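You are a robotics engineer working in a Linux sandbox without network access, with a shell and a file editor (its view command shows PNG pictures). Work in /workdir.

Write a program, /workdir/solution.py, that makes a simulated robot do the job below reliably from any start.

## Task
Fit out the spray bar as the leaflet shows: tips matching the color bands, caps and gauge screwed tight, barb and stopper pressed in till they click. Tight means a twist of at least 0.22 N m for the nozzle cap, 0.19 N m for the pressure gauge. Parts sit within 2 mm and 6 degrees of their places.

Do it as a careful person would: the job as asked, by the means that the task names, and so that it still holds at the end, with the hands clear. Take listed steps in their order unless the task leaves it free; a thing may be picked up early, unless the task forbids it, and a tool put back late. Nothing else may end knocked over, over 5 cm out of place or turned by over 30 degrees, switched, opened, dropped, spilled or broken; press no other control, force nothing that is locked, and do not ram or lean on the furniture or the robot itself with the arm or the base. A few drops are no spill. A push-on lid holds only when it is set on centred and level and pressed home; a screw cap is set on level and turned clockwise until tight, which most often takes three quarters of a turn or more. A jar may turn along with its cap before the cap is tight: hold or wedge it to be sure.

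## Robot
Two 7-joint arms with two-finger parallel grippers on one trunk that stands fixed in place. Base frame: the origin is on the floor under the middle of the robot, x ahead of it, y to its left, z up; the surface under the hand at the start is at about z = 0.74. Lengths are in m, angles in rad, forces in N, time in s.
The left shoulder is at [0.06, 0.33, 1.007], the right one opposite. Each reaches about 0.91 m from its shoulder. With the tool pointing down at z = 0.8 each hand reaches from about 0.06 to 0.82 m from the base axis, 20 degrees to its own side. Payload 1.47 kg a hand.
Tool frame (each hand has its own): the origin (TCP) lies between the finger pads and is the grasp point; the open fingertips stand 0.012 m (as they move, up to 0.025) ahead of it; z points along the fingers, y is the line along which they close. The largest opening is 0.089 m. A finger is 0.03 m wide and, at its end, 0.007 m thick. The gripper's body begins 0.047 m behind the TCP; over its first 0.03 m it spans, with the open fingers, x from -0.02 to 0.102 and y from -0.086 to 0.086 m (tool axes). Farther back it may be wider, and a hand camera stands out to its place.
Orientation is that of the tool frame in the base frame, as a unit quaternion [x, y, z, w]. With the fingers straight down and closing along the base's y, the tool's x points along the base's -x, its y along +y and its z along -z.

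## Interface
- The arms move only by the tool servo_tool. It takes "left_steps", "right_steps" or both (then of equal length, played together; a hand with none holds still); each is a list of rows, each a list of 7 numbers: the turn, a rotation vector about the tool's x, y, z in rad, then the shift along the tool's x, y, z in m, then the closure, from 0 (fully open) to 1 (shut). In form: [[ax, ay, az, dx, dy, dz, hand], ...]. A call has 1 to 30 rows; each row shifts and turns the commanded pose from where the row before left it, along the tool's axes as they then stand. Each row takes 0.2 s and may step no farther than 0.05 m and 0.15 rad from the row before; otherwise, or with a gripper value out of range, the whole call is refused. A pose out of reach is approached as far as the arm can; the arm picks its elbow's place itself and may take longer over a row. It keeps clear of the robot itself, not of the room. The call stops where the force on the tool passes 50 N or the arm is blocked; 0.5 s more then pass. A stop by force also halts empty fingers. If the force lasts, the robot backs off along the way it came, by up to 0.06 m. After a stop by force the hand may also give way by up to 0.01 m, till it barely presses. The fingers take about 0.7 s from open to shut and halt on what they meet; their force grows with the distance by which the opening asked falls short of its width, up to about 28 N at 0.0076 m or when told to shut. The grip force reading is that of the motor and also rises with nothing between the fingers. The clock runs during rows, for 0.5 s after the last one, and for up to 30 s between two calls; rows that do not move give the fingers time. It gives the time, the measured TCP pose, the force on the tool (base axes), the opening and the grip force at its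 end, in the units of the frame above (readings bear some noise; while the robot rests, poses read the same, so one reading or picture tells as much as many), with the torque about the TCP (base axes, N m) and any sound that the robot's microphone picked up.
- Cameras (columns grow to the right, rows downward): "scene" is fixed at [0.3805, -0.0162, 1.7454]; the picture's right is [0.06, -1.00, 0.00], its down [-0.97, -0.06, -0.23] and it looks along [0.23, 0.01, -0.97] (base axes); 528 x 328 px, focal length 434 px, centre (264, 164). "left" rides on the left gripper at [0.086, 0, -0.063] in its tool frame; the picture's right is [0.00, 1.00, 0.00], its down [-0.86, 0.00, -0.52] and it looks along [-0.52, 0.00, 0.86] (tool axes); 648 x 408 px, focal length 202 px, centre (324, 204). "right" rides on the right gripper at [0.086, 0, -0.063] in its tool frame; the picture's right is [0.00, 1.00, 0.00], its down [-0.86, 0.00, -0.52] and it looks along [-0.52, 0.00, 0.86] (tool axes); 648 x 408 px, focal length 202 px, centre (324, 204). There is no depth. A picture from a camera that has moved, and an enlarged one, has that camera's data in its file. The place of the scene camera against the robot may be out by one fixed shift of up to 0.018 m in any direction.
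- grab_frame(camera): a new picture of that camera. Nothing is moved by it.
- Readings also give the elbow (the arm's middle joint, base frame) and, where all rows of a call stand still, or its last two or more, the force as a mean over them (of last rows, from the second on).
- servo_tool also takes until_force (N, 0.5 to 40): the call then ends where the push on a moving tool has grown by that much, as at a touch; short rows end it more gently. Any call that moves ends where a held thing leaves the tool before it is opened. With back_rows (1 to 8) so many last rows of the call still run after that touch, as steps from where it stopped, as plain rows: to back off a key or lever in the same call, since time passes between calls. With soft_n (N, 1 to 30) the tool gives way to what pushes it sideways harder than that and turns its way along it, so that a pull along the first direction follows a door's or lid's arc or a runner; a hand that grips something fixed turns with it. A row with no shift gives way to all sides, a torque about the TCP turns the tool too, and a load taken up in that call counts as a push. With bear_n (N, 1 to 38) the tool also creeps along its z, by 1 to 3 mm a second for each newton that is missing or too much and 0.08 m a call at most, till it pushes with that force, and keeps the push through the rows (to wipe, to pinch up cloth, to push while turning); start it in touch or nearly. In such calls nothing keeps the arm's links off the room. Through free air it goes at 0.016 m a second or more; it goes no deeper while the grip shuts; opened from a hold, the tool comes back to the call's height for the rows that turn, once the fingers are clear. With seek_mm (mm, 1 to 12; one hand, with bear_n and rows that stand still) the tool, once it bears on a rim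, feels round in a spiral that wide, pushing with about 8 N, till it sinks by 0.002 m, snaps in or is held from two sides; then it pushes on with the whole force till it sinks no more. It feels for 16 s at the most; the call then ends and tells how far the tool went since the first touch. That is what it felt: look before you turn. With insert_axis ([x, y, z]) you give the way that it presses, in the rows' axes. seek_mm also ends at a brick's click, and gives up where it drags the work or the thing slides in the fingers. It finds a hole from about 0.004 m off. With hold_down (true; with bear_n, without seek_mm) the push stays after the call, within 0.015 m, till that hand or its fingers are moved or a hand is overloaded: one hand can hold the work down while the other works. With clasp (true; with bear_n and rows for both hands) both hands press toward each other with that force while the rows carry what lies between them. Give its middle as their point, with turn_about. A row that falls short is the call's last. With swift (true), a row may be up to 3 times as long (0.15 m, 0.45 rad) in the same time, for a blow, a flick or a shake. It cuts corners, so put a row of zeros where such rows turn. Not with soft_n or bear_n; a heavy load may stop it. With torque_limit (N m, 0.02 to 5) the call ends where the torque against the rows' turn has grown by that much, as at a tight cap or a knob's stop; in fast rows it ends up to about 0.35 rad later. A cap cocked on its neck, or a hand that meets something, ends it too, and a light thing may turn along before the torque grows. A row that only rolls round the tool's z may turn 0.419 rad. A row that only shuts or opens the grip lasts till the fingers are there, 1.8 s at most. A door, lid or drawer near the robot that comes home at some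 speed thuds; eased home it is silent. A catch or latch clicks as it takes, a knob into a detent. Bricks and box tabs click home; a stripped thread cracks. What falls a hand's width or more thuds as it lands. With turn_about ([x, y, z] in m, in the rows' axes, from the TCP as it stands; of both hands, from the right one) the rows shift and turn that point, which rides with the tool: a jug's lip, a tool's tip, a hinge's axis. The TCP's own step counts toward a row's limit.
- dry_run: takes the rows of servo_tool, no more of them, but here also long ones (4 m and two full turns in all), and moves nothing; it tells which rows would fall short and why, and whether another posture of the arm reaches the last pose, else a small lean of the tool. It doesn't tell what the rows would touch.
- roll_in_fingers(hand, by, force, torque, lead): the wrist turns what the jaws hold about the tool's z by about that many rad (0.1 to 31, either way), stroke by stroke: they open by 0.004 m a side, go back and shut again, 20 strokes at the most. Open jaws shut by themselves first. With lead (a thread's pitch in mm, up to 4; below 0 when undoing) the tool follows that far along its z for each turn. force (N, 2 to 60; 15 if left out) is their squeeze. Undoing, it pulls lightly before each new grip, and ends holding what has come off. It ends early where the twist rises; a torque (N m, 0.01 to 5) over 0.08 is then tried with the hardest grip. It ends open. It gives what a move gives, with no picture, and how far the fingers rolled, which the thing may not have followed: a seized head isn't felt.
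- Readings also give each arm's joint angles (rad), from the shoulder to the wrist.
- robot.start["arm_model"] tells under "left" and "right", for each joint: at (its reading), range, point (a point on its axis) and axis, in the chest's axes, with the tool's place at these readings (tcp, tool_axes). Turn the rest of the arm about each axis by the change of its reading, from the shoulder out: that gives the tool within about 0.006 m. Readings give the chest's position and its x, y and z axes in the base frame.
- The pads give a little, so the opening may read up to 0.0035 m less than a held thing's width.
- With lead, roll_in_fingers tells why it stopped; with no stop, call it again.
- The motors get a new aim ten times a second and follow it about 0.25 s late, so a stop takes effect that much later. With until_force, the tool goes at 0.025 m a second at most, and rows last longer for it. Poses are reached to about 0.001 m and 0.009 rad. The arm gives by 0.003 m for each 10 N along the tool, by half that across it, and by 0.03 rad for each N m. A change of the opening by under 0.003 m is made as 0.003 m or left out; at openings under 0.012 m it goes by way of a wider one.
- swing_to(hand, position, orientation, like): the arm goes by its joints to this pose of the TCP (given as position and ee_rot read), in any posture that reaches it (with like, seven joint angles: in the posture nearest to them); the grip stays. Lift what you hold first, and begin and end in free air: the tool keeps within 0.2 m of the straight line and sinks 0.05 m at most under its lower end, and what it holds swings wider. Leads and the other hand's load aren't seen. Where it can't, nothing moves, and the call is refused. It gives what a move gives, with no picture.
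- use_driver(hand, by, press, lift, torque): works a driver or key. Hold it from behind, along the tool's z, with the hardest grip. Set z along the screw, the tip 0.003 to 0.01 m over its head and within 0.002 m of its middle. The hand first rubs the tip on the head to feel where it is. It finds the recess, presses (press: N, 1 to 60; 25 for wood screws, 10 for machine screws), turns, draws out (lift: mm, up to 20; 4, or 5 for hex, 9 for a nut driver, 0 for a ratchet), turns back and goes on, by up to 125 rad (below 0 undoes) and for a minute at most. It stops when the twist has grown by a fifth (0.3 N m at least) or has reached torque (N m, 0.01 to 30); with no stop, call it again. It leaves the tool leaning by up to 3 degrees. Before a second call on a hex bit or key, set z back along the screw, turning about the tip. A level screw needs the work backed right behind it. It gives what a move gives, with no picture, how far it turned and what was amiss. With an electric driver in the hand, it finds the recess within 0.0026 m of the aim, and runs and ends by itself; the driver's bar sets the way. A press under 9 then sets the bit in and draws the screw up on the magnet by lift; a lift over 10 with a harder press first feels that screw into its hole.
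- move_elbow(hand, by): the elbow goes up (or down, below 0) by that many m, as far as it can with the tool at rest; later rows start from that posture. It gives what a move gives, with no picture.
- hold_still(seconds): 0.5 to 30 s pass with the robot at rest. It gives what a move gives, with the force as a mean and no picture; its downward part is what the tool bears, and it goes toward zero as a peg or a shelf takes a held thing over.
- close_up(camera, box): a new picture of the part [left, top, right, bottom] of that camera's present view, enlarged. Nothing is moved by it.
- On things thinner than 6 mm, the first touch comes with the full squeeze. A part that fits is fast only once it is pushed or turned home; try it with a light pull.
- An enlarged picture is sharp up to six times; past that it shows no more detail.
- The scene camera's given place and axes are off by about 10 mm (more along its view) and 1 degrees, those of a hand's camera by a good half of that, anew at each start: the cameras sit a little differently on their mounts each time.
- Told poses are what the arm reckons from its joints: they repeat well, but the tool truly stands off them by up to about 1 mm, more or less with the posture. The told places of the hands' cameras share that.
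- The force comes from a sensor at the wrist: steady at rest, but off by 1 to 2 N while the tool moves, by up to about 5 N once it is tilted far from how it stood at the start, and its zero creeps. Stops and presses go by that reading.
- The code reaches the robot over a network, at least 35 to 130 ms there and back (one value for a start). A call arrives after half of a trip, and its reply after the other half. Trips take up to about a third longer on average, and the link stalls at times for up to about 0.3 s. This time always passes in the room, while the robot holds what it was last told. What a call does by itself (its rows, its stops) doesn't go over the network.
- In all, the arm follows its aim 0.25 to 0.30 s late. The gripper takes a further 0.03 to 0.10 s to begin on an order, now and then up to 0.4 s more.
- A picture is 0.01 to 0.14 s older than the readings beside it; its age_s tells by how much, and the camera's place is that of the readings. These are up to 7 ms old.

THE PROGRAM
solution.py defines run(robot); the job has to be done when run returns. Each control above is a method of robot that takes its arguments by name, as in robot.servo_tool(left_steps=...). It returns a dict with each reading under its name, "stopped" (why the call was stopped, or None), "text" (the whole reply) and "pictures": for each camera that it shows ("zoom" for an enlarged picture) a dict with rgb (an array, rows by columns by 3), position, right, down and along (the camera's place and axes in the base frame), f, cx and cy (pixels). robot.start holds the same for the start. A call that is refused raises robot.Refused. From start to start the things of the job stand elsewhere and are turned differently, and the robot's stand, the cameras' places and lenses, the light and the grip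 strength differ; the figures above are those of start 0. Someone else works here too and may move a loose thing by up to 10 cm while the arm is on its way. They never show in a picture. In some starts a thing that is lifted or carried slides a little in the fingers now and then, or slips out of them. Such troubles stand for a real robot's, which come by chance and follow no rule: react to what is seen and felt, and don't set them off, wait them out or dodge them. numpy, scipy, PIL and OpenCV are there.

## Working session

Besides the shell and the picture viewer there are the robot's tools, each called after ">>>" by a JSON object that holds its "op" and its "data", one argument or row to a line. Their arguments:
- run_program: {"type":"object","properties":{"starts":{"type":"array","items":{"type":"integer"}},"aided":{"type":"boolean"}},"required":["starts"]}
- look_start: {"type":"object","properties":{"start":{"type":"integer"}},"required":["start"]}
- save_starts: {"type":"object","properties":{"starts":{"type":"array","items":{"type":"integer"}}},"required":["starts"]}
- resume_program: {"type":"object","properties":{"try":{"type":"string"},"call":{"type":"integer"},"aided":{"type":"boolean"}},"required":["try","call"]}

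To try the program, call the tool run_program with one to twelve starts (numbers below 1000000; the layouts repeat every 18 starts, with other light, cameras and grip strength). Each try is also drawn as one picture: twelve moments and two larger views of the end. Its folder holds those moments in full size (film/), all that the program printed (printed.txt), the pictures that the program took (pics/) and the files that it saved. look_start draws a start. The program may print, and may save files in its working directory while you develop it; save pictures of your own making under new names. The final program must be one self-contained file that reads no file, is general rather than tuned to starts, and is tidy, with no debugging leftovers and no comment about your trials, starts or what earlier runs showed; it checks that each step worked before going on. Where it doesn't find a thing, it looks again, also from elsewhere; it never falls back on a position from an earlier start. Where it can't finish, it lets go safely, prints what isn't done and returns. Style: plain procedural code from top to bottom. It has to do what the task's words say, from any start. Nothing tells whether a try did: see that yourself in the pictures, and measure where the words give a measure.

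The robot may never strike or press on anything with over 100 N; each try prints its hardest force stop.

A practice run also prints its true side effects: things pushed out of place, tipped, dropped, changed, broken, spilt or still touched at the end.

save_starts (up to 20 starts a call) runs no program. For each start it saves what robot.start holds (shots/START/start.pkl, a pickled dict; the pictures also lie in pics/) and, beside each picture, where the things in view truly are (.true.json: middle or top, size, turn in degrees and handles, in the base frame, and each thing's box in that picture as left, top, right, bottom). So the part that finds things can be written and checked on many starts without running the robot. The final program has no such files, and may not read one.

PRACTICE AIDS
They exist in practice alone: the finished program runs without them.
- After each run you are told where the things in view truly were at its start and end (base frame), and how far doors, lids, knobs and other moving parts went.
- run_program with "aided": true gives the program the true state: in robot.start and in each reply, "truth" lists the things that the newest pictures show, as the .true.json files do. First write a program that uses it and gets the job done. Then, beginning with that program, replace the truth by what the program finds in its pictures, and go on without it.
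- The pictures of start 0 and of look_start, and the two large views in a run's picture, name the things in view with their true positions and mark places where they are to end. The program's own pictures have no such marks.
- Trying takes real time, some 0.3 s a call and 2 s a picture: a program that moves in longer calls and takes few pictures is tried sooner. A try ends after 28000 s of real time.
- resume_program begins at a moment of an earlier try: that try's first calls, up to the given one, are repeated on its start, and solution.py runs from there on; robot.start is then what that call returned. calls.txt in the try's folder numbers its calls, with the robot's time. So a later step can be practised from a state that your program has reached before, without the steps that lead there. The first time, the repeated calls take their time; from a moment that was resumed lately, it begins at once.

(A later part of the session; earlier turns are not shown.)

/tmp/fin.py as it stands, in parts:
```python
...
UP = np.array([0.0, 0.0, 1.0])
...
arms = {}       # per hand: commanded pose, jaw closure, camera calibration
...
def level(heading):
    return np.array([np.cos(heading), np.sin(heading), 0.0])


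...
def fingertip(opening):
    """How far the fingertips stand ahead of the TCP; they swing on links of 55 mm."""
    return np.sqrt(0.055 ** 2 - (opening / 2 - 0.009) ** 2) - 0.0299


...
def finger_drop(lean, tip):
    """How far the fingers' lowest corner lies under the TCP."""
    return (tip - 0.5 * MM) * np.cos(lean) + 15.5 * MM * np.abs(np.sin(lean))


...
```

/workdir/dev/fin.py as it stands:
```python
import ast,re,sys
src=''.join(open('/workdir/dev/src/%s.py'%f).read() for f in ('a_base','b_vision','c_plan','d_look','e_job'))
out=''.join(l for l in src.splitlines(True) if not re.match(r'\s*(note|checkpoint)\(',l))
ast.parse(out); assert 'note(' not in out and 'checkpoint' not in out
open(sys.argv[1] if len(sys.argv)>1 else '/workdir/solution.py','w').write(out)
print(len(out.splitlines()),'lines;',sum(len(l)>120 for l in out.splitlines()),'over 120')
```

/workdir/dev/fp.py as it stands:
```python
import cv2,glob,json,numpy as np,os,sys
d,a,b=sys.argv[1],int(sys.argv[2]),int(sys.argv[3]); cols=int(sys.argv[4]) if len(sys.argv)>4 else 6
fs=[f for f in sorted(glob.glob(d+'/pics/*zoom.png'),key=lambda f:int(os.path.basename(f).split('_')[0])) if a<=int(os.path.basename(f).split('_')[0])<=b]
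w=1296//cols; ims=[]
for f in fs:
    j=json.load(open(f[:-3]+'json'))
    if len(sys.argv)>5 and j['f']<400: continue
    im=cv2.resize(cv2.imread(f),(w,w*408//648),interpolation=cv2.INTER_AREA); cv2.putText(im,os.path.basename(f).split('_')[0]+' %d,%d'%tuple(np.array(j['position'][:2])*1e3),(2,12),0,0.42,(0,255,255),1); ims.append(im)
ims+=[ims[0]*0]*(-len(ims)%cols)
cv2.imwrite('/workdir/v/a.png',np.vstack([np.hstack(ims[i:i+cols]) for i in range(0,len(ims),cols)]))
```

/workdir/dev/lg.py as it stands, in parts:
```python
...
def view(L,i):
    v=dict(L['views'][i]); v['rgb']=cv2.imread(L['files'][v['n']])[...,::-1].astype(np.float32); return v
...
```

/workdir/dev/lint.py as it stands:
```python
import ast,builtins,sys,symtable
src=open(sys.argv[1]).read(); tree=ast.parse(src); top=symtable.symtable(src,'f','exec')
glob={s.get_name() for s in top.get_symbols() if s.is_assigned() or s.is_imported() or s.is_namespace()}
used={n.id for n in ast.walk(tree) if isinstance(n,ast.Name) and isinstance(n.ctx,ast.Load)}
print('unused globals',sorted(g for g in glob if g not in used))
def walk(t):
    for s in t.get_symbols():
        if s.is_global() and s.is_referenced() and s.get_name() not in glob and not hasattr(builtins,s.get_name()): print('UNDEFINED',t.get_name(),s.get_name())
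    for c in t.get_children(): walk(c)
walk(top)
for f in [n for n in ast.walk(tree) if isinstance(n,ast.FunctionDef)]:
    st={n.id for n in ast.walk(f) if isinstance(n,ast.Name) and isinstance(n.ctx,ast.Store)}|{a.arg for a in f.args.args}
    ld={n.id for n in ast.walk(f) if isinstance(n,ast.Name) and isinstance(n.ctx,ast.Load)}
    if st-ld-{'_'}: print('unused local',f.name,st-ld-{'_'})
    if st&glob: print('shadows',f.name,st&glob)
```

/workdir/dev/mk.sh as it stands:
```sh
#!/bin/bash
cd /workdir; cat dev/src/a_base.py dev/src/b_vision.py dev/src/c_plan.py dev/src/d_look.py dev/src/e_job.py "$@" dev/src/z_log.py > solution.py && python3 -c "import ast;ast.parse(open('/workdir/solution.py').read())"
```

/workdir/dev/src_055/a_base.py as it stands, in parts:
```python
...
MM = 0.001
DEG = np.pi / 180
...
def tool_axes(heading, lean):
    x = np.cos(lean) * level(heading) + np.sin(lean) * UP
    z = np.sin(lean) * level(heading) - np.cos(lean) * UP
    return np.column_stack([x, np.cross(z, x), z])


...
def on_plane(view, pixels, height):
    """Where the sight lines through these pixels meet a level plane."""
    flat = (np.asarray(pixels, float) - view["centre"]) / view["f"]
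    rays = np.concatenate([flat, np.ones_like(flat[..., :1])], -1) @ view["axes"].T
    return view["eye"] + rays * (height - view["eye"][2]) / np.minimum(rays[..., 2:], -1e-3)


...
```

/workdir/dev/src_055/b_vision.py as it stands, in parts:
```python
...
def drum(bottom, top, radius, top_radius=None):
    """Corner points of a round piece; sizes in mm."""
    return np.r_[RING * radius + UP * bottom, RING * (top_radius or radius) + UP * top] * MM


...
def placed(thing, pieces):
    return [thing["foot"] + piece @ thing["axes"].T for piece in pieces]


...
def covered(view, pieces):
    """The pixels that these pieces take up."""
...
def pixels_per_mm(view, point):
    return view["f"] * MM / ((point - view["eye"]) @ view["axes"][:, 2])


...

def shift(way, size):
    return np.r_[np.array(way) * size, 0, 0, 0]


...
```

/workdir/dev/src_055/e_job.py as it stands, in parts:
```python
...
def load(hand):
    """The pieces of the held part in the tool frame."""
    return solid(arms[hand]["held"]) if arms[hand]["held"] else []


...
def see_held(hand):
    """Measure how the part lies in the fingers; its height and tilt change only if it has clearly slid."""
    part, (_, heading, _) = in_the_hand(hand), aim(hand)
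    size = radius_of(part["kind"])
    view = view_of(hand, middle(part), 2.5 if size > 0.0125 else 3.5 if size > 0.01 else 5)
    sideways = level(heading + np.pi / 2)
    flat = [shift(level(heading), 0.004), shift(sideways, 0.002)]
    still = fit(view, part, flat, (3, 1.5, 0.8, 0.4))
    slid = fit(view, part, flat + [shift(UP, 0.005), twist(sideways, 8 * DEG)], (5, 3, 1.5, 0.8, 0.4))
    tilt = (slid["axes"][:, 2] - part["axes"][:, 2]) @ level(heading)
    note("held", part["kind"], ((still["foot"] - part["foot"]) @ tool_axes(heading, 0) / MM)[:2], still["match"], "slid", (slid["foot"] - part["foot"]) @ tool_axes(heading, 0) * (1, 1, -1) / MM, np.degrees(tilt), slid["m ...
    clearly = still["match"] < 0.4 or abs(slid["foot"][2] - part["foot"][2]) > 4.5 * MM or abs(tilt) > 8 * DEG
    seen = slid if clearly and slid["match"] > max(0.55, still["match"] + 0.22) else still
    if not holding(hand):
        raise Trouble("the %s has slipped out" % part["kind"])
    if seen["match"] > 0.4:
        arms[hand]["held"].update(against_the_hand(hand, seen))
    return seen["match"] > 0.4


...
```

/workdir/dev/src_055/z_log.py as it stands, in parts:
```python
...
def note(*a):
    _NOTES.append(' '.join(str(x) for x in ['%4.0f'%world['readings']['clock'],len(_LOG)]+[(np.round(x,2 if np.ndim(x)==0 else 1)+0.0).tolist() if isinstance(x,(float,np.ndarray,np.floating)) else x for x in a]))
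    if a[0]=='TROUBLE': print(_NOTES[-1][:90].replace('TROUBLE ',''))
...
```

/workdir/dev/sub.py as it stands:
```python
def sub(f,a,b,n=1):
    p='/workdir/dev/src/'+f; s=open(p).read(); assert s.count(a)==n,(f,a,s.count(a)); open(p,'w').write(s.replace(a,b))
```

```bash
cd /workdir && python3 - <<'E'
exec(open('/workdir/dev/sub.py').read())
sub('b_vision.py','''def shift(way, size):
''','''def by_its_hub(view, gauge):
    """The gauge moved level onto its needle's black hub, which shows more truly than its double rim; or None."""
    dial = placed(gauge, [drum(44, 44, 6)])
    top = dial[0].mean(0)
    size, red = pixels_per_mm(view, top), np.log(view["rgb"][..., 0] + 6)
    spots = cv2.GaussianBlur(red, (0, 0), 3 * size) - cv2.GaussianBlur(red, (0, 0), 1.5 * size)
    _, darkness, _, pixel = cv2.minMaxLoc(spots, mask=covered(view, dial).astype(np.uint8))
    move = on_plane(view, np.add(pixel, 0.5), top[2]) - top
    clear = darkness > 0.35 and np.linalg.norm(move) < 3 * MM
    return dict(gauge, foot=gauge["foot"] + move, match=1.0) if clear else None


def shift(way, size):
''')
sub('e_job.py','''    clearly = still["match"] < 0.4 or abs(slid["foot"][2] - part["foot"][2]) > 4.5 * MM or abs(tilt) > 8 * DEG
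    seen = slid if clearly and slid["match"] > max(0.55, still["match"] + 0.22) else still
''','''    slide = abs(slid["foot"][2] - part["foot"][2])
    clearly = still["match"] < 0.4 or slide > 4.5 * MM or abs(tilt) > 8 * DEG
    seen = slid if clearly and slid["match"] > max(0.55, still["match"] + 0.22) else still
    if part["kind"] == "gauge" and slide < 7 * MM and abs(tilt) < 8 * DEG:
        seen = by_its_hub(view, part) or seen
        note("hub", ((seen["foot"] - part["foot"]) @ tool_axes(heading, 0) / MM), seen["match"])
''')
E
cat > /tmp/g3.py <<'E'
import sys; sys.path.insert(0,'/workdir/dev')
from lg import *
heard=set()
for d in sorted(glob.glob('runs/0[3-5]*')):
    if not os.path.exists(d+'/log.pkl'): continue
    L=pickle.load(open(d+'/log.pkl','rb')); N=L['notes']
    heard|={r.get('heard') for c,a,r in L['log']}
    if d<'runs/039': continue
    g=[i for i,n in enumerate(N) if 'PLAN gauge' in n]
    if not g: continue
    t=[n for n in N[g[-1]:] if ' turn ' in n and 'True' in n]
    if not t: continue
    end=int(t[0].split()[1]); hand='left' if ' left ' in N[g[-1]] else 'right'
    def tw(i):
        r=L['log'][i][2]; p=np.array(r[hand+'_position']); 
        return (np.array(r[hand+'_wrist_torque'])+np.cross(p-foot,r[hand+'_wrist_force']))[2]
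    w=pickle.loads(L['chk'][max(L['chk'])])[0]; foot=w['ports'][1]['foot']
    zero=tw(end-1); i=end-2; seq=[]
    while 'torque_limit' not in L['log'][i][1]: seq.append(round(tw(i)-zero,2)); i-=1
    print(d[5:],'at stop',round(tw(i)-zero,2),'pulls',seq[::-1],t[0].split()[3])
print(heard)
E
python3 /tmp/g3.py
```

```text
039_start88 at stop -0.24 pulls [np.float64(0.33)] 1061.0
039_start89 at stop -0.36 pulls [np.float64(0.43)] 1078.12
039_start90 at stop -0.32 pulls [np.float64(0.34)] 1079.46
039_start92 at stop -0.32 pulls [np.float64(0.38)] 1078.02
039_start93 at stop -0.26 pulls [np.float64(0.35)] 1078.53
039_start94 at stop 0.04 pulls [np.float64(0.3), np.float64(0.22), np.float64(0.32), np.float64(0.29), np.float64(0.35)] 1056.19
039_start95 at stop -0.31 pulls [np.float64(0.33)] 1053.15
039_start96 at stop -0.32 pulls [np.float64(0.34)] 1083.15
039_start97 at stop 0.04 pulls [np.float64(0.26), np.float64(0.27), np.float64(0.29), np.float64(0.35)] 1067.56
039_start98 at stop -0.22 pulls [np.float64(0.33)] 1084.45
039_start99 at stop -0.19 pulls [np.float64(0.75)] 1080.75
044_start100 at stop -0.33 pulls [np.float64(0.33)] 1077.4
044_start101 at stop -0.28 pulls [np.float64(0.29)] 1059.63
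044_start102 at stop 0.1 pulls [np.float64(0.17), np.float64(0.23), np.float64(0.23), np.float64(0.26), np.float64(0.28), np.float64(0.32), np.float64(0.32), np.float64(0.37), np.float64(0.38), np.float64(0.74)] 1079.41
044_start103 at stop -0.25 pulls [np.float64(0.34)] 1057.38
044_start104 at stop -0.3 pulls [np.float64(0.32)] 1081.45
044_start105 at stop -0.12 pulls [np.float64(0.6)] 1077.85
044_start107 at stop -0.28 pulls [np.float64(0.33)] 1082.31
044_start108 at stop -0.2 pulls [np.float64(0.36)] 1082.61
044_start109 at stop -0.26 pulls [np.float64(0.37)] 1063.07
044_start110 at stop -0.26 pulls [np.float64(0.34)] 1082.68
044_start111 at stop -0.3 pulls [np.float64(0.34)] 1078.15
045_start106 at stop -0.14 pulls [np.float64(0.21)] 1069.9
045_start112 at stop -0.29 pulls [np.float64(0.29)] 1067.36
045_start113 at stop -0.28 pulls [np.float64(0.31)] 1058.23
045_start114 at stop -0.22 pulls [np.float64(0.35)] 1081.15
045_start115 at stop -0.28 pulls [np.float64(0.3)] 1116.05
045_start116 at stop -0.22 pulls [np.float64(0.23)] 1060.08
047_start119 at stop -0.27 pulls [np.float64(0.29)] 1060.15
047_start126 at stop -0.26 pulls [np.float64(0.32)] 1132.09
054_start141 at stop -0.17 pulls [np.float64(0.31)] 1070.13
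056_start167 at stop -0.24 pulls [np.float64(0.32)] 1071.45
056_start170 at stop -0.34 pulls [np.float64(0.35)] 1072.79
{None, 'snap', 'thud'}
```

```bash
cd /workdir && cat > /tmp/g4.py <<'E'
exec(open('/workdir/dev/vz.py').read())
n=0; bad=[]
for o in pickle.load(open('/tmp/gauges.pkl','rb')):
    v=dict(o['v'],rgb=o['v']['rgb'].astype(np.float32)); arms[v['hand']]={'table':o['table']}
    place,axes=v['tool']; heading=np.arctan2(axes[0,1],-axes[1,1]); lean=np.arctan2(axes[2,0],-axes[2,2])
    z=place[2]-finger_drop(lean,fingertip(v['opening']))-float(o['pl'].split()[-3])*MM
    g={'kind':'gauge','axes':np.eye(3),'foot':on_plane(v,np.array(v['rgb'].shape[1::-1])/2,z+0.02225)-UP*0.02225}
    r=by_its_hub(v,g); n+=r is not None
    if r is None: bad.append(o['d'])
    assert by_its_hub(v,dict(g,foot=g['foot']+level(heading)*0.009)) is None, o['d']
    assert by_its_hub(v,dict(g,foot=g['foot']+level(heading)*0.3)) is None, o['d']
print(n,bad)
E
python3 /tmp/g4.py && python3 dev/fin.py && python3 dev/lint.py solution.py | grep -v shadows; diff dev/final_055.py solution.py; cp solution.py dev/final_057.py; cp -r dev/src dev/src_057
```

```text
Traceback (most recent call last):
  File "/tmp/g4.py", line 10, in <module>
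    assert by_its_hub(v,dict(g,foot=g['foot']+level(heading)*0.009)) is None, o['d']
           ^^^^^^^^^^^^^^^^^^^^^^^^^^^^^^^^^^^^^^^^^^^^^^^^^^^^^^^^^^^^^^^^^
AssertionError: /031_start66
```

```bash
cd /workdir && rm -rf dev/final_057.py dev/src_057 && sed -i 's/+level(heading)\*0.009/-level(heading)*0.009/' /tmp/g4.py && python3 /tmp/g4.py && python3 dev/fin.py && (python3 dev/lint.py solution.py | grep -v shadows; diff dev/final_055.py solution.py; cp solution.py dev/final_057.py; cp -r dev/src dev/src_057; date)
```

```text
66 ['/031_start66']
2205 lines; 0 over 120
unused globals ['_', 'run']
761a762,773
> def by_its_hub(view, gauge):
>     """The gauge moved level onto its needle's black hub, which shows more truly than its double rim; or None."""
>     dial = placed(gauge, [drum(44, 44, 6)])
>     top = dial[0].mean(0)
>     size, red = pixels_per_mm(view, top), np.log(view["rgb"][..., 0] + 6)
>     spots = cv2.GaussianBlur(red, (0, 0), 3 * size) - cv2.GaussianBlur(red, (0, 0), 1.5 * size)
>     _, darkness, _, pixel = cv2.minMaxLoc(spots, mask=covered(view, dial).astype(np.uint8))
>     move = on_plane(view, np.add(pixel, 0.5), top[2]) - top
>     clear = darkness > 0.35 and np.linalg.norm(move) < 3 * MM
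>     return dict(gauge, foot=gauge["foot"] + move, match=1.0) if clear else None
> 
> 
1673c1685,1686
<     clearly = still["match"] < 0.4 or abs(slid["foot"][2] - part["foot"][2]) > 4.5 * MM or abs(tilt) > 8 * DEG
---
>     slide = abs(slid["foot"][2] - part["foot"][2])
>     clearly = still["match"] < 0.4 or slide > 4.5 * MM or abs(tilt) > 8 * DEG
1674a1688,1689
>     if part["kind"] == "gauge" and slide < 7 * MM and abs(tilt) < 8 * DEG:
>         seen = by_its_hub(view, part) or seen
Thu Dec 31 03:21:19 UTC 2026
```

>>> {"op": "run_program", "data": {
  "starts": [173,175,177,178,179,180,181,182,183,184,185,186]
}}

```text
start 173: the program ran to its end; ended at 1618 s after 1036 calls; force stops 0; side effects: none; picture: runs/057_start173/film.png
truly, at the start (base frame, m): tip strainer middle [0.795, 0.074, 0.753], turned 107.0 degrees; tip gasket middle [0.59, 0.32, 0.757], turned -90.0 degrees; green spray tip middle [0.64, 0.248, 0.75], turned 41.0 degrees; tip strainer middle [0.367, 0.166, 0.753], turned 13.0 degrees; tip gasket middle [0.586, 0.293, 0.748], turned -82.0 degrees; yellow spray tip middle [0.361, 0.075, 0.75], turned 153.0 degrees; tip strainer middle [0.401, 0.292, 0.753], turned -95.0 degrees; tip gasket middle [0.598, 0.236, 0.748], turned -97.0 degrees; blue spray tip middle [0.495, -0.032, 0.75], turned -100.0 degrees; tip strainer middle [0.646, 0.185, 0.753], turned -36.0 degrees; tip gasket middle [0.59, 0.17, 0.757], turned -90.0 degrees; red spray tip middle [0.621, -0.021, 0.75], turned -172.0 degrees; nozzle cap middle [0.574, -0.115, 0.749], turned 80.0 degrees; nozzle cap middle [0.628, -0.226, 0.749], turned -103.0 degrees; nozzle cap middle [0.616, -0.365, 0.749], turned 129.0 degrees; nozzle cap middle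 [0.613, -0.285, 0.749], turned -100.0 degrees
truly, at the end (base frame, m): tip strainer middle [0.7, -0.135, 0.8], turned 83.0 degrees; tip gasket middle [0.7, 0.09, 0.815], turned -55.0 degrees; green spray tip middle [0.7, 0.09, 0.827], turned 26.0 degrees; tip strainer middle [0.7, -0.06, 0.8], turned -37.0 degrees; tip gasket middle [0.7, 0.015, 0.815], turned -34.0 degrees; yellow spray tip middle [0.7, 0.015, 0.827], turned 41.0 degrees; tip strainer middle [0.7, 0.09, 0.8], turned -124.0 degrees; tip gasket middle [0.7, -0.06, 0.815], turned -171.0 degrees; blue spray tip middle [0.7, -0.06, 0.827], turned -64.0 degrees; tip strainer middle [0.7, 0.015, 0.8], turned -62.0 degrees; tip gasket middle [0.699, -0.135, 0.815], turned -113.0 degrees; red spray tip middle [0.7, -0.135, 0.827], turned 172.0 degrees; nozzle cap middle [0.7, 0.09, 0.816], turned 99.0 degrees; nozzle cap middle [0.7, 0.015, 0.816], turned -84.0 degrees; nozzle cap middle [0.7, -0.135, 0.816], turned 108.0 degrees; nozzle cap middle [0.7, -0.06, 0.816], turned -40.0 degrees
The cap is tight: 0.33 N m after 380 degrees.
The cap is tight: 0.28 N m after 375 degrees.
The cap is tight: 0.32 N m after 357 degrees.
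The cap is tight: 0.34 N m after 391 degrees.
The gauge is tight: 0.31 N m after 1082 degrees.
The barb has clicked home.
The stopper has clicked home.
All parts are fitted.

start 175: the program ran to its end; ended at 858 s after 546 calls; force stops 0; side effects: none; picture: runs/057_start175/film.png
truly, at the start (base frame, m): tip strainer middle [0.51, 0.1, 0.753], turned 54.0 degrees; tip gasket middle [0.689, 0.207, 0.753], turned -86.0 degrees; green spray tip middle [0.524, -0.115, 0.75], turned -122.0 degrees; tip strainer middle [0.63, 0.02, 0.753], turned -141.0 degrees; tip gasket middle [0.69, 0.17, 0.757], turned -90.0 degrees; yellow spray tip middle [0.74, 0.128, 0.75], turned 48.0 degrees; tip strainer middle [0.729, -0.075, 0.753], turned 151.0 degrees; tip gasket middle [0.69, 0.12, 0.757], turned -90.0 degrees; blue spray tip middle [0.562, 0.016, 0.75], turned 85.0 degrees; tip strainer middle [0.556, 0.096, 0.753], turned 13.0 degrees; tip gasket middle [0.69, 0.07, 0.757], turned -90.0 degrees; red spray tip middle [0.419, 0.165, 0.75], turned -114.0 degrees; nozzle cap middle [0.698, -0.012, 0.749], turned -77.0 degrees; nozzle cap middle [0.549, -0.317, 0.749], turned 45.0 degrees; nozzle cap middle [0.639, -0.194, 0.749], turned 168.0 degrees; nozzle cap middle [0.505, -0.199, 0.749], turned 149.0 degrees
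truly, at the end (base frame, m): tip strainer middle [0.8, -0.01, 0.799], turned 37.0 degrees; tip gasket middle [0.842, -0.255, 0.742], turned 148.0 degrees; green spray tip middle [0.524, -0.115, 0.75], turned -122.0 degrees; tip strainer middle [0.8, -0.16, 0.8], turned -163.0 degrees; yellow spray tip middle [0.74, 0.128, 0.75], turned 48.0 degrees; tip strainer middle [0.8, -0.235, 0.8], turned 146.0 degrees; tip gasket middle [0.8, -0.085, 0.815], turned -109.0 degrees; blue spray tip middle [0.562, 0.016, 0.75], turned 85.0 degrees; tip strainer middle [0.8, -0.085, 0.8], turned -9.0 degrees; tip gasket middle [0.799, -0.16, 0.815], turned -106.0 degrees; red spray tip middle [0.419, 0.165, 0.75], turned -114.0 degrees; nozzle cap middle [0.698, -0.012, 0.749], turned -77.0 degrees; nozzle cap middle [0.549, -0.317, 0.749], turned 45.0 degrees; nozzle cap middle [0.639, -0.194, 0.749], turned 168.0 degrees; nozzle cap middle [0.505, -0.199, 0.749], turned 149.0 degrees; hose barb middle [0.65, -0.086, 0.752], turned 51.0 degrees
The gasket is not fitted yet: it is not seen in its port.
No gasket was found within reach.
Not fitted: gasket, green tip, yellow tip, blue tip, red tip, cap, cap, cap, cap, gauge, barb, stopper

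start 177: the program ran to its end; ended at 1484 s after 1000 calls; force stops 0; side effects: none; picture: runs/057_start177/film.png
truly, at the start (base frame, m): tip strainer middle [0.715, 0.205, 0.753], turned -153.0 degrees; tip gasket middle [0.59, 0.12, 0.757], turned -90.0 degrees; green spray tip middle [0.35, -0.053, 0.75], turned 31.0 degrees; tip strainer middle [0.607, -0.201, 0.753], turned 31.0 degrees; tip gasket middle [0.588, 0.053, 0.748], turned -91.0 degrees; yellow spray tip middle [0.513, -0.301, 0.75], turned -15.0 degrees; tip strainer middle [0.463, -0.17, 0.753], turned -76.0 degrees; tip gasket middle [0.59, 0.02, 0.757], turned -90.0 degrees; blue spray tip middle [0.668, -0.396, 0.75], turned 165.0 degrees; tip strainer middle [0.549, -0.074, 0.753], turned -33.0 degrees; tip gasket middle [0.59, -0.03, 0.757], turned -90.0 degrees; red spray tip middle [0.452, -0.025, 0.75], turned 79.0 degrees; nozzle cap middle [0.408, 0.188, 0.749], turned 31.0 degrees; nozzle cap middle [0.618, -0.26, 0.749], turned 56.0 degrees; nozzle cap middle [0.407, -0.347, 0.749], turned 48.0 degrees; nozzle cap middle [0.604, -0.091, 0.749], turned -167.0 degrees
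truly, at the end (base frame, m): tip strainer middle [0.7, -0.11, 0.8], turned -167.0 degrees; tip gasket middle [0.7, -0.11, 0.815], turned -110.0 degrees; green spray tip middle [0.7, -0.11, 0.827], turned 127.0 degrees; tip strainer middle [0.7, -0.335, 0.799], turned -18.0 degrees; tip gasket middle [0.7, -0.335, 0.815], turned -164.0 degrees; yellow spray tip middle [0.7, -0.185, 0.827], turned 84.0 degrees; tip strainer middle [0.7, -0.26, 0.8], turned 18.0 degrees; tip gasket middle [0.7, -0.185, 0.815], turned -110.0 degrees; blue spray tip middle [0.7, -0.26, 0.827], turned -179.0 degrees; tip strainer middle [0.7, -0.185, 0.8], turned -30.0 degrees; tip gasket middle [0.7, -0.26, 0.815], turned -111.0 degrees; red spray tip middle [0.7, -0.335, 0.827], turned 116.0 degrees; nozzle cap middle [0.7, -0.11, 0.816], turned -9.0 degrees; nozzle cap middle [0.7, -0.26, 0.816], turned 96.0 degrees; nozzle cap middle [0.7, -0.335, 0.816], turned -115.0 degrees; nozzle cap middle [0.7, -0.185, 0.816], turned 180.0 degrees
The cap is tight: 0.29 N m after 372 degrees.
The cap is tight: 0.43 N m after 356 degrees.
The cap is tight: 0.29 N m after 362 degrees.
The cap is tight: 0.32 N m after 370 degrees.
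The gauge is tight: 0.28 N m after 1063 degrees.
The barb has clicked home.
The stopper has clicked home.
All parts are fitted.

start 178: the program ran to its end; ended at 1609 s after 1067 calls; force stops 0; side effects: none; picture: runs/057_start178/film.png
truly, at the start (base frame, m): tip strainer middle [0.525, 0.132, 0.753], turned -14.0 degrees; tip gasket middle [0.64, 0.22, 0.757], turned -90.0 degrees; green spray tip middle [0.623, -0.326, 0.75], turned -102.0 degrees; tip strainer middle [0.685, 0.309, 0.753], turned 158.0 degrees; tip gasket middle [0.64, 0.17, 0.757], turned -90.0 degrees; yellow spray tip middle [0.77, 0.18, 0.75], turned 150.0 degrees; tip strainer middle [0.436, 0.134, 0.753], turned 77.0 degrees; tip gasket middle [0.64, 0.12, 0.757], turned -90.0 degrees; blue spray tip middle [0.676, -0.127, 0.75], turned 174.0 degrees; tip strainer middle [0.715, -0.055, 0.753], turned 5.0 degrees; tip gasket middle [0.64, 0.07, 0.757], turned -90.0 degrees; red spray tip middle [0.697, 0.063, 0.75], turned -134.0 degrees; nozzle cap middle [0.633, -0.04, 0.749], turned -170.0 degrees; nozzle cap middle [0.607, -0.112, 0.749], turned -162.0 degrees; nozzle cap middle [0.504, -0.173, 0.749], turned -135.0 degrees; nozzle cap middle [0.57, -0.179, 0.749], turned -67.0 degrees
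truly, at the end (base frame, m): tip strainer middle [0.75, -0.16, 0.799], turned -47.0 degrees; tip gasket middle [0.75, -0.01, 0.815], turned -111.0 degrees; green spray tip middle [0.75, -0.01, 0.827], turned -123.0 degrees; tip strainer middle [0.75, -0.01, 0.8], turned 127.0 degrees; tip gasket middle [0.75, -0.085, 0.815], turned -104.0 degrees; yellow spray tip middle [0.75, -0.085, 0.827], turned 129.0 degrees; tip strainer middle [0.75, -0.085, 0.8], turned 68.0 degrees; tip gasket middle [0.75, -0.16, 0.815], turned -120.0 degrees; blue spray tip middle [0.75, -0.16, 0.827], turned 162.0 degrees; tip gasket middle [0.75, -0.235, 0.815], turned -110.0 degrees; red spray tip middle [0.75, -0.235, 0.827], turned -137.0 degrees; nozzle cap middle [0.75, -0.01, 0.816], turned 180.0 degrees; nozzle cap middle [0.75, -0.085, 0.816], turned -163.0 degrees; nozzle cap middle [0.75, -0.16, 0.816], turned -58.0 degrees; nozzle cap middle [0.75, -0.235, 0.816], turned -17.0 degrees; hose barb middle [0.75, 0.135, 0.817], turned 154.0 degrees
The yellow tip is not fitted yet: the jaws did not shut on the yellow tip.
The cap is tight: 0.34 N m after 370 degrees.
The cap is tight: 0.30 N m after 368 degrees.
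The cap is tight: 0.37 N m after 361 degrees.
The cap is tight: 0.32 N m after 371 degrees.
The gauge is tight: 0.32 N m after 1069 degrees.
The barb has clicked home.
The stopper has clicked home.
All parts are fitted.

start 179: the program ran to its end; ended at 1708 s after 1134 calls; force stops 0; side effects: none; picture: runs/057_start179/film.png
truly, at the start (base frame, m): tip strainer middle [0.557, -0.009, 0.753], turned -10.0 degrees; tip gasket middle [0.59, 0.32, 0.757], turned -90.0 degrees; green spray tip middle [0.547, -0.054, 0.75], turned 44.0 degrees; tip strainer middle [0.505, -0.052, 0.753], turned 80.0 degrees; tip gasket middle [0.59, 0.27, 0.757], turned -90.0 degrees; yellow spray tip middle [0.57, -0.108, 0.75], turned -5.0 degrees; tip strainer middle [0.524, 0.407, 0.753], turned 84.0 degrees; tip gasket middle [0.59, 0.22, 0.757], turned -90.0 degrees; blue spray tip middle [0.452, 0.082, 0.75], turned 88.0 degrees; tip strainer middle [0.467, 0.378, 0.753], turned -153.0 degrees; tip gasket middle [0.59, 0.17, 0.757], turned -90.0 degrees; red spray tip middle [0.397, -0.014, 0.75], turned -142.0 degrees; nozzle cap middle [0.751, 0.23, 0.749], turned -100.0 degrees; nozzle cap middle [0.671, 0.364, 0.749], turned -16.0 degrees; nozzle cap middle [0.635, 0.08, 0.749], turned -99.0 degrees; nozzle cap middle [0.493, -0.111, 0.749], turned -6.0 degrees
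truly, at the end (base frame, m): tip strainer middle [0.7, -0.06, 0.8], turned -14.0 degrees; tip gasket middle [0.7, 0.09, 0.815], turned -60.0 degrees; green spray tip middle [0.7, 0.09, 0.827], turned 79.0 degrees; tip strainer middle [0.7, -0.135, 0.8], turned 158.0 degrees; tip gasket middle [0.699, 0.015, 0.815], turned -118.0 degrees; yellow spray tip middle [0.7, 0.015, 0.827], turned 40.0 degrees; tip strainer middle [0.7, 0.09, 0.8], turned 152.0 degrees; tip gasket middle [0.7, -0.06, 0.815], turned -122.0 degrees; blue spray tip middle [0.7, -0.06, 0.827], turned 58.0 degrees; tip strainer middle [0.7, 0.015, 0.799], turned 172.0 degrees; tip gasket middle [0.7, -0.135, 0.815], turned -121.0 degrees; red spray tip middle [0.7, -0.135, 0.827], turned -75.0 degrees; nozzle cap middle [0.7, 0.015, 0.816], turned -123.0 degrees; nozzle cap middle [0.7, 0.09, 0.816], turned -37.0 degrees; nozzle cap middle [0.7, -0.135, 0.816], turned -118.0 degrees; nozzle cap middle [0.7, -0.06, 0.816], turned 13.0 degrees
The strainer is not fitted yet: the strainer is not where it was seen.
The blue tip is not fitted yet: the right arm stopped on its way: stopped in row 6 (right hand): the held thing left the tool; the commanded pose is now the measured one.
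The cap is tight: 0.29 N m after 374 degrees.
The cap is tight: 0.32 N m after 376 degrees.
The cap is tight: 0.35 N m after 364 degrees.
The cap is tight: 0.29 N m after 373 degrees.
The gauge is tight: 0.36 N m after 1076 degrees.
The barb has clicked home.
The stopper has clicked home.
All parts are fitted.

start 180: the program ran to its end; ended at 1581 s after 1063 calls; force stops 0; side effects: none; picture: runs/057_start180/film.png
truly, at the start (base frame, m): tip strainer middle [0.646, 0.282, 0.753], turned 162.0 degrees; tip gasket middle [0.59, 0.32, 0.757], turned -90.0 degrees; green spray tip middle [0.619, 0.116, 0.75], turned -31.0 degrees; tip strainer middle [0.475, 0.124, 0.753], turned 178.0 degrees; tip gasket middle [0.59, 0.27, 0.757], turned -90.0 degrees; yellow spray tip middle [0.655, -0.155, 0.75], turned -9.0 degrees; tip strainer middle [0.589, -0.012, 0.753], turned 110.0 degrees; tip gasket middle [0.59, 0.22, 0.757], turned -90.0 degrees; blue spray tip middle [0.609, -0.277, 0.75], turned -86.0 degrees; tip strainer middle [0.393, 0.159, 0.753], turned 21.0 degrees; tip gasket middle [0.59, 0.17, 0.757], turned -90.0 degrees; red spray tip middle [0.551, 0.058, 0.75], turned 166.0 degrees; nozzle cap middle [0.575, -0.066, 0.749], turned -137.0 degrees; nozzle cap middle [0.66, 0.033, 0.749], turned -124.0 degrees; nozzle cap middle [0.74, -0.181, 0.749], turned -105.0 degrees; nozzle cap middle [0.414, -0.31, 0.749], turned 156.0 degrees
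truly, at the end (base frame, m): tip strainer middle [0.7, 0.09, 0.8], turned 139.0 degrees; tip gasket middle [0.7, 0.09, 0.815], turned -113.0 degrees; green spray tip middle [0.7, 0.09, 0.827], turned -44.0 degrees; tip strainer middle [0.7, -0.06, 0.8], turned 146.0 degrees; tip gasket middle [0.7, 0.015, 0.815], turned -113.0 degrees; yellow spray tip middle [0.7, 0.015, 0.827], turned 11.0 degrees; tip strainer middle [0.7, -0.135, 0.8], turned 100.0 degrees; tip gasket middle [0.7, -0.06, 0.815], turned -122.0 degrees; blue spray tip middle [0.7, -0.06, 0.827], turned -85.0 degrees; tip strainer middle [0.7, 0.015, 0.8], turned 7.0 degrees; tip gasket middle [0.701, -0.135, 0.815], turned -110.0 degrees; red spray tip middle [0.7, -0.135, 0.827], turned 144.0 degrees; nozzle cap middle [0.7, 0.015, 0.816], turned -138.0 degrees; nozzle cap middle [0.7, 0.09, 0.816], turned -96.0 degrees; nozzle cap middle [0.7, -0.06, 0.816], turned -77.0 degrees; nozzle cap middle [0.7, -0.135, 0.816], turned 179.0 degrees
The blue tip is not fitted yet: the blue tip is not where it was seen.
The cap is tight: 0.34 N m after 360 degrees.
The cap is tight: 0.28 N m after 362 degrees.
The cap is tight: 0.29 N m after 359 degrees.
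The cap is tight: 0.31 N m after 365 degrees.
The gauge is tight: 0.37 N m after 1081 degrees.
The barb has clicked home.
The stopper has clicked home.
All parts are fitted.

start 181: the program ran to its end; ended at 1583 s after 1034 calls; force stops 1, the hardest at 50 N; side effects: none; picture: runs/057_start181/film.png
truly, at the start (base frame, m): tip strainer middle [0.46, 0.206, 0.753], turned -135.0 degrees; tip gasket middle [0.59, 0.27, 0.757], turned -90.0 degrees; green spray tip middle [0.668, -0.299, 0.75], turned 133.0 degrees; tip strainer middle [0.455, 0.393, 0.753], turned -94.0 degrees; tip gasket middle [0.59, 0.22, 0.757], turned -90.0 degrees; yellow spray tip middle [0.596, -0.002, 0.75], turned -78.0 degrees; tip strainer middle [0.443, 0.025, 0.753], turned -95.0 degrees; tip gasket middle [0.587, 0.145, 0.748], turned -94.0 degrees; blue spray tip middle [0.485, 0.022, 0.75], turned 100.0 degrees; tip strainer middle [0.603, -0.179, 0.753], turned 138.0 degrees; tip gasket middle [0.59, 0.12, 0.757], turned -90.0 degrees; red spray tip middle [0.627, -0.284, 0.75], turned -70.0 degrees; nozzle cap middle [0.735, -0.22, 0.749], turned -162.0 degrees; nozzle cap middle [0.67, 0.281, 0.749], turned 33.0 degrees; nozzle cap middle [0.38, -0.194, 0.749], turned -102.0 degrees; nozzle cap middle [0.47, -0.055, 0.749], turned -165.0 degrees
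truly, at the end (base frame, m): tip strainer middle [0.7, -0.035, 0.8], turned -169.0 degrees; tip gasket middle [0.7, 0.04, 0.815], turned -111.0 degrees; green spray tip middle [0.7, 0.04, 0.827], turned 121.0 degrees; tip strainer middle [0.7, 0.04, 0.8], turned -14.0 degrees; tip gasket middle [0.7, -0.034, 0.815], turned -122.0 degrees; yellow spray tip middle [0.7, -0.035, 0.827], turned -89.0 degrees; tip strainer middle [0.7, -0.11, 0.8], turned -63.0 degrees; tip gasket middle [0.7, -0.11, 0.815], turned -157.0 degrees; blue spray tip middle [0.7, -0.11, 0.827], turned 107.0 degrees; tip strainer middle [0.7, -0.185, 0.8], turned 165.0 degrees; tip gasket middle [0.7, -0.185, 0.815], turned -136.0 degrees; red spray tip middle [0.7, -0.185, 0.827], turned -30.0 degrees; nozzle cap middle [0.7, -0.185, 0.816], turned 25.0 degrees; nozzle cap middle [0.7, 0.04, 0.816], turned 13.0 degrees; nozzle cap middle [0.7, -0.11, 0.816], turned -73.0 degrees; nozzle cap middle [0.7, -0.035, 0.816], turned -114.0 degrees
The blue tip is not fitted yet: the blue tip is not where it was seen.
The cap is tight: 0.35 N m after 371 degrees.
The cap is tight: 0.38 N m after 368 degrees.
The cap is tight: 0.37 N m after 358 degrees.
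The cap is tight: 0.45 N m after 360 degrees.
The gauge is tight: 0.28 N m after 1068 degrees.
The barb has clicked home.
The stopper has clicked home.
All parts are fitted.

start 182: the program ran to its end; ended at 1544 s after 1038 calls; force stops 0; side effects: none; picture: runs/057_start182/film.png
truly, at the start (base frame, m): tip strainer middle [0.428, -0.003, 0.753], turned -140.0 degrees; tip gasket middle [0.64, 0.22, 0.757], turned -90.0 degrees; green spray tip middle [0.595, -0.093, 0.75], turned 56.0 degrees; tip strainer middle [0.603, 0.133, 0.753], turned -91.0 degrees; tip gasket middle [0.64, 0.17, 0.757], turned -90.0 degrees; yellow spray tip middle [0.609, 0.343, 0.75], turned 11.0 degrees; tip strainer middle [0.498, 0.175, 0.753], turned -131.0 degrees; tip gasket middle [0.64, 0.12, 0.757], turned -90.0 degrees; blue spray tip middle [0.607, -0.015, 0.75], turned -178.0 degrees; tip strainer middle [0.769, 0.184, 0.753], turned 23.0 degrees; tip gasket middle [0.64, 0.07, 0.757], turned -90.0 degrees; red spray tip middle [0.646, -0.075, 0.75], turned 79.0 degrees; nozzle cap middle [0.519, -0.2, 0.749], turned -18.0 degrees; nozzle cap middle [0.689, -0.276, 0.749], turned -79.0 degrees; nozzle cap middle [0.617, -0.227, 0.749], turned -43.0 degrees; nozzle cap middle [0.48, -0.388, 0.749], turned 149.0 degrees
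truly, at the end (base frame, m): tip strainer middle [0.75, -0.235, 0.8], turned 114.0 degrees; tip gasket middle [0.75, -0.01, 0.815], turned -110.0 degrees; green spray tip middle [0.75, -0.01, 0.827], turned 53.0 degrees; tip strainer middle [0.75, -0.16, 0.799], turned -116.0 degrees; tip gasket middle [0.75, -0.085, 0.815], turned -101.0 degrees; yellow spray tip middle [0.75, -0.085, 0.827], turned -20.0 degrees; tip strainer middle [0.75, -0.085, 0.8], turned -158.0 degrees; tip gasket middle [0.75, -0.16, 0.815], turned -123.0 degrees; blue spray tip middle [0.75, -0.16, 0.827], turned 163.0 degrees; tip strainer middle [0.75, -0.01, 0.8], turned -65.0 degrees; tip gasket middle [0.75, -0.235, 0.815], turned -109.0 degrees; red spray tip middle [0.75, -0.235, 0.827], turned 69.0 degrees; nozzle cap middle [0.75, -0.01, 0.816], turned 0.0 degrees; nozzle cap middle [0.75, -0.16, 0.816], turned -71.0 degrees; nozzle cap middle [0.75, -0.085, 0.816], turned -1.0 degrees; nozzle cap middle [0.75, -0.235, 0.816], turned 57.0 degrees
The cap is tight: 0.37 N m after 374 degrees.
The cap is tight: 0.31 N m after 366 degrees.
The cap is tight: 0.38 N m after 371 degrees.
The cap is tight: 0.30 N m after 359 degrees.
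The gauge is tight: 0.71 N m after 1079 degrees.
The barb has clicked home.
The stopper has clicked home.
All parts are fitted.

start 183: the program ran to its end; ended at 1610 s after 1141 calls; force stops 0; side effects: none; picture: runs/057_start183/film.png
truly, at the start (base frame, m): tip strainer middle [0.44, 0.059, 0.753], turned 179.0 degrees; tip gasket middle [0.59, 0.12, 0.757], turned -90.0 degrees; green spray tip middle [0.635, -0.416, 0.75], turned -43.0 degrees; tip strainer middle [0.58, -0.141, 0.753], turned 83.0 degrees; tip gasket middle [0.595, 0.087, 0.748], turned -89.0 degrees; yellow spray tip middle [0.37, -0.054, 0.75], turned 148.0 degrees; tip strainer middle [0.649, -0.216, 0.753], turned 147.0 degrees; tip gasket middle [0.59, 0.02, 0.757], turned -90.0 degrees; blue spray tip middle [0.662, -0.124, 0.75], turned 64.0 degrees; tip strainer middle [0.437, -0.361, 0.753], turned -60.0 degrees; tip gasket middle [0.591, -0.043, 0.753], turned -102.0 degrees; red spray tip middle [0.449, -0.178, 0.75], turned 133.0 degrees; nozzle cap middle [0.732, 0.137, 0.749], turned 24.0 degrees; nozzle cap middle [0.657, -0.363, 0.749], turned -63.0 degrees; nozzle cap middle [0.678, -0.519, 0.749], turned -93.0 degrees; nozzle cap middle [0.519, -0.175, 0.749], turned -166.0 degrees
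truly, at the end (base frame, m): tip strainer middle [0.7, -0.11, 0.799], turned 103.0 degrees; tip gasket middle [0.701, -0.11, 0.815], turned -111.0 degrees; green spray tip middle [0.7, -0.11, 0.827], turned -14.0 degrees; tip strainer middle [0.7, -0.185, 0.8], turned 74.0 degrees; tip gasket middle [0.701, -0.185, 0.815], turned -138.0 degrees; yellow spray tip middle [0.699, -0.185, 0.827], turned -133.0 degrees; tip strainer middle [0.7, -0.26, 0.8], turned 147.0 degrees; tip gasket middle [0.7, -0.26, 0.815], turned -169.0 degrees; blue spray tip middle [0.7, -0.26, 0.827], turned 55.0 degrees; tip strainer middle [0.7, -0.335, 0.8], turned 165.0 degrees; tip gasket middle [0.7, -0.335, 0.815], turned -15.0 degrees; red spray tip middle [0.7, -0.335, 0.827], turned -138.0 degrees; nozzle cap middle [0.7, -0.11, 0.816], turned 11.0 degrees; nozzle cap middle [0.7, -0.26, 0.816], turned -55.0 degrees; nozzle cap middle [0.7, -0.335, 0.816], turned -76.0 degrees; nozzle cap middle [0.7, -0.185, 0.816], turned -98.0 degrees
The gasket is not fitted yet: the right arm stopped on its way: stopped in row 7 (right hand): the held thing left the tool; the commanded pose is now the measured one.
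The cap is tight: 0.38 N m after 359 degrees.
The cap is tight: 0.33 N m after 362 degrees.
The cap is tight: 0.33 N m after 411 degrees.
The cap is tight: 0.34 N m after 360 degrees.
The gauge is not fitted yet: the gauge sits askew in the fingers.
The gauge is tight: 0.36 N m after 1079 degrees.
The barb has clicked home.
The stopper has clicked home.
All parts are fitted.

start 184: the program ran to its end; ended at 1529 s after 1005 calls; force stops 0; side effects: none; picture: runs/057_start184/film.png
truly, at the start (base frame, m): tip strainer middle [0.728, 0.3, 0.753], turned 90.0 degrees; tip gasket middle [0.64, 0.27, 0.757], turned -90.0 degrees; green spray tip middle [0.699, 0.12, 0.75], turned 131.0 degrees; tip strainer middle [0.696, -0.008, 0.753], turned 94.0 degrees; tip gasket middle [0.64, 0.22, 0.757], turned -90.0 degrees; yellow spray tip middle [0.696, 0.226, 0.75], turned -102.0 degrees; tip strainer middle [0.423, 0.302, 0.753], turned 77.0 degrees; tip gasket middle [0.64, 0.17, 0.757], turned -90.0 degrees; blue spray tip middle [0.658, -0.095, 0.75], turned -37.0 degrees; tip strainer middle [0.575, 0.044, 0.753], turned 90.0 degrees; tip gasket middle [0.64, 0.12, 0.757], turned -90.0 degrees; red spray tip middle [0.677, 0.059, 0.75], turned 92.0 degrees; nozzle cap middle [0.429, 0.053, 0.749], turned -101.0 degrees; nozzle cap middle [0.516, 0.005, 0.749], turned 83.0 degrees; nozzle cap middle [0.49, -0.313, 0.749], turned -86.0 degrees; nozzle cap middle [0.605, -0.082, 0.749], turned 45.0 degrees
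truly, at the end (base frame, m): tip strainer middle [0.75, -0.035, 0.8], turned 59.0 degrees; tip gasket middle [0.75, 0.04, 0.815], turned -97.0 degrees; green spray tip middle [0.75, 0.04, 0.827], turned 109.0 degrees; tip strainer middle [0.75, -0.185, 0.8], turned 69.0 degrees; tip gasket middle [0.75, -0.035, 0.815], turned -107.0 degrees; yellow spray tip middle [0.75, -0.035, 0.827], turned -124.0 degrees; tip strainer middle [0.75, 0.04, 0.8], turned 37.0 degrees; tip gasket middle [0.75, -0.11, 0.815], turned -101.0 degrees; blue spray tip middle [0.75, -0.11, 0.827], turned -29.0 degrees; tip strainer middle [0.75, -0.11, 0.8], turned 78.0 degrees; tip gasket middle [0.75, -0.185, 0.815], turned -121.0 degrees; red spray tip middle [0.75, -0.185, 0.827], turned 69.0 degrees; nozzle cap middle [0.75, 0.04, 0.816], turned -62.0 degrees; nozzle cap middle [0.75, -0.035, 0.816], turned 32.0 degrees; nozzle cap middle [0.75, -0.185, 0.816], turned 21.0 degrees; nozzle cap middle [0.75, -0.11, 0.816], turned 43.0 degrees
The cap is tight: 0.32 N m after 357 degrees.
The cap is tight: 0.39 N m after 363 degrees.
The cap is tight: 0.30 N m after 358 degrees.
The cap is tight: 0.38 N m after 363 degrees.
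The gauge is tight: 0.32 N m after 1069 degrees.
The barb has clicked home.
The stopper has clicked home.
All parts are fitted.

start 185: the program ran to its end; ended at 1577 s after 1073 calls; force stops 0; side effects: none; picture: runs/057_start185/film.png
truly, at the start (base frame, m): tip strainer middle [0.668, 0.366, 0.753], turned 147.0 degrees; tip gasket middle [0.59, 0.27, 0.757], turned -90.0 degrees; green spray tip middle [0.582, -0.401, 0.75], turned -69.0 degrees; tip strainer middle [0.728, 0.152, 0.753], turned 110.0 degrees; tip gasket middle [0.596, 0.235, 0.748], turned -94.0 degrees; yellow spray tip middle [0.415, 0.085, 0.75], turned 106.0 degrees; tip strainer middle [0.441, 0.013, 0.753], turned -180.0 degrees; tip gasket middle [0.587, 0.153, 0.748], turned -91.0 degrees; blue spray tip middle [0.628, 0.048, 0.75], turned 49.0 degrees; tip strainer middle [0.49, -0.215, 0.753], turned 66.0 degrees; tip gasket middle [0.59, 0.12, 0.757], turned -90.0 degrees; red spray tip middle [0.557, -0.076, 0.75], turned -49.0 degrees; nozzle cap middle [0.574, -0.023, 0.749], turned -113.0 degrees; nozzle cap middle [0.704, -0.312, 0.749], turned -140.0 degrees; nozzle cap middle [0.497, -0.111, 0.749], turned 109.0 degrees; nozzle cap middle [0.502, -0.05, 0.749], turned 109.0 degrees
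truly, at the end (base frame, m): tip strainer middle [0.7, 0.04, 0.8], turned 100.0 degrees; tip gasket middle [0.701, 0.04, 0.815], turned -114.0 degrees; green spray tip middle [0.7, 0.04, 0.827], turned 29.0 degrees; yellow spray tip middle [0.7, -0.035, 0.827], turned 124.0 degrees; tip strainer middle [0.7, -0.035, 0.8], turned 110.0 degrees; tip gasket middle [0.7, -0.185, 0.815], turned -174.0 degrees; blue spray tip middle [0.7, -0.11, 0.827], turned 38.0 degrees; tip strainer middle [0.7, -0.11, 0.799], turned 79.0 degrees; tip gasket middle [0.701, -0.11, 0.815], turned -110.0 degrees; red spray tip middle [0.7, -0.185, 0.827], turned -115.0 degrees; nozzle cap middle [0.7, 0.04, 0.816], turned -114.0 degrees; nozzle cap middle [0.7, -0.185, 0.816], turned -50.0 degrees; nozzle cap middle [0.7, -0.11, 0.816], turned 127.0 degrees; nozzle cap middle [0.7, -0.035, 0.816], turned 121.0 degrees; hose barb middle [0.7, 0.185, 0.817], turned -170.0 degrees; flush stopper middle [0.7, -0.25, 0.804], turned -54.0 degrees
The strainer is not fitted yet: the strainer is not where it was seen.
The cap is tight: 0.35 N m after 375 degrees.
The cap is tight: 0.30 N m after 359 degrees.
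The cap is tight: 0.35 N m after 368 degrees.
The cap is tight: 0.34 N m after 393 degrees.
The gauge is tight: 0.27 N m after 1067 degrees.
The barb has clicked home.
The stopper is not fitted yet: the stopper sits askew in the fingers.
The stopper has clicked home.
All parts are fitted.

start 186: the program ran to its end; ended at 1616 s after 1078 calls; force stops 0; side effects: none; picture: runs/057_start186/film.png
truly, at the start (base frame, m): tip strainer middle [0.523, 0.065, 0.753], turned 131.0 degrees; tip gasket middle [0.589, 0.333, 0.753], turned -102.0 degrees; green spray tip middle [0.631, -0.056, 0.75], turned -106.0 degrees; tip strainer middle [0.554, 0.308, 0.753], turned -178.0 degrees; tip gasket middle [0.595, 0.285, 0.748], turned -95.0 degrees; yellow spray tip middle [0.612, -0.127, 0.75], turned 89.0 degrees; tip strainer middle [0.523, 0.112, 0.753], turned 152.0 degrees; tip gasket middle [0.591, 0.237, 0.748], turned -78.0 degrees; blue spray tip middle [0.444, 0.042, 0.75], turned 9.0 degrees; tip strainer middle [0.416, 0.283, 0.753], turned 115.0 degrees; tip gasket middle [0.59, 0.17, 0.757], turned -90.0 degrees; red spray tip middle [0.568, 0.06, 0.75], turned 177.0 degrees; nozzle cap middle [0.75, 0.246, 0.749], turned 131.0 degrees; nozzle cap middle [0.446, 0.204, 0.749], turned -132.0 degrees; nozzle cap middle [0.553, -0.011, 0.749], turned 100.0 degrees; nozzle cap middle [0.456, -0.379, 0.749], turned -47.0 degrees
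truly, at the end (base frame, m): tip strainer middle [0.7, -0.135, 0.8], turned 117.0 degrees; tip gasket middle [0.7, 0.09, 0.815], turned 143.0 degrees; green spray tip middle [0.7, 0.09, 0.827], turned -104.0 degrees; tip strainer middle [0.7, 0.09, 0.8], turned -122.0 degrees; tip gasket middle [0.7, 0.015, 0.815], turned 175.0 degrees; yellow spray tip middle [0.7, 0.015, 0.827], turned 97.0 degrees; tip strainer middle [0.7, -0.06, 0.8], turned 131.0 degrees; tip gasket middle [0.7, -0.135, 0.815], turned 165.0 degrees; blue spray tip middle [0.7, -0.06, 0.827], turned 99.0 degrees; tip strainer middle [0.7, 0.015, 0.8], turned 77.0 degrees; tip gasket middle [0.7, -0.06, 0.815], turned -64.0 degrees; red spray tip middle [0.7, -0.135, 0.827], turned 165.0 degrees; nozzle cap middle [0.7, 0.09, 0.816], turned 100.0 degrees; nozzle cap middle [0.7, 0.015, 0.816], turned -153.0 degrees; nozzle cap middle [0.7, -0.06, 0.816], turned 93.0 degrees; nozzle cap middle [0.7, -0.135, 0.816], turned -26.0 degrees
The cap is tight: 0.28 N m after 374 degrees.
The cap is tight: 0.33 N m after 371 degrees.
The cap is tight: 0.34 N m after 363 degrees.
The cap is tight: 0.30 N m after 370 degrees.
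The gauge is tight: 0.81 N m after 1074 degrees.
The barb has clicked home.
The stopper is not fitted yet: the stopper is not where it was seen.
The stopper has clicked home.
All parts are fitted.
```

```bash
cd /workdir; cmp solution.py dev/final_057.py; ls runs/057_start175/pics | grep png | sort -n | tail -60 | tr '\n' ' '; python3 dev/fp.py runs/057_start175 330 700 6
```

```text
230_zoom.png 235_zoom.png 238_zoom.png 243_zoom.png 255_zoom.png 256_zoom.png 270_zoom.png 286_zoom.png 298_zoom.png 299_zoom.png 310_zoom.png 325_zoom.png 328_zoom.png 333_zoom.png 344_zoom.png 345_zoom.png 358_zoom.png 377_zoom.png 380_zoom.png 390_zoom.png 403_zoom.png 404_zoom.png 418_zoom.png 426_zoom.png 429_zoom.png 433_zoom.png 437_zoom.png 442_zoom.png 446_zoom.png 453_zoom.png 457_zoom.png 465_zoom.png 468_zoom.png 472_zoom.png 476_zoom.png 480_zoom.png 484_zoom.png 488_zoom.png 494_zoom.png 499_zoom.png 506_zoom.png 509_zoom.png 513_zoom.png 517_zoom.png 521_zoom.png 525_zoom.png 529_zoom.png 537_zoom.png 541_zoom.png 548_zoom.png 551_zoom.png 555_zoom.png 559_zoom.png 563_zoom.png 567_zoom.png 571_zoom.png 578_zoom.png 583_zoom.png 590_zoom.png 593_zoom.png 
```

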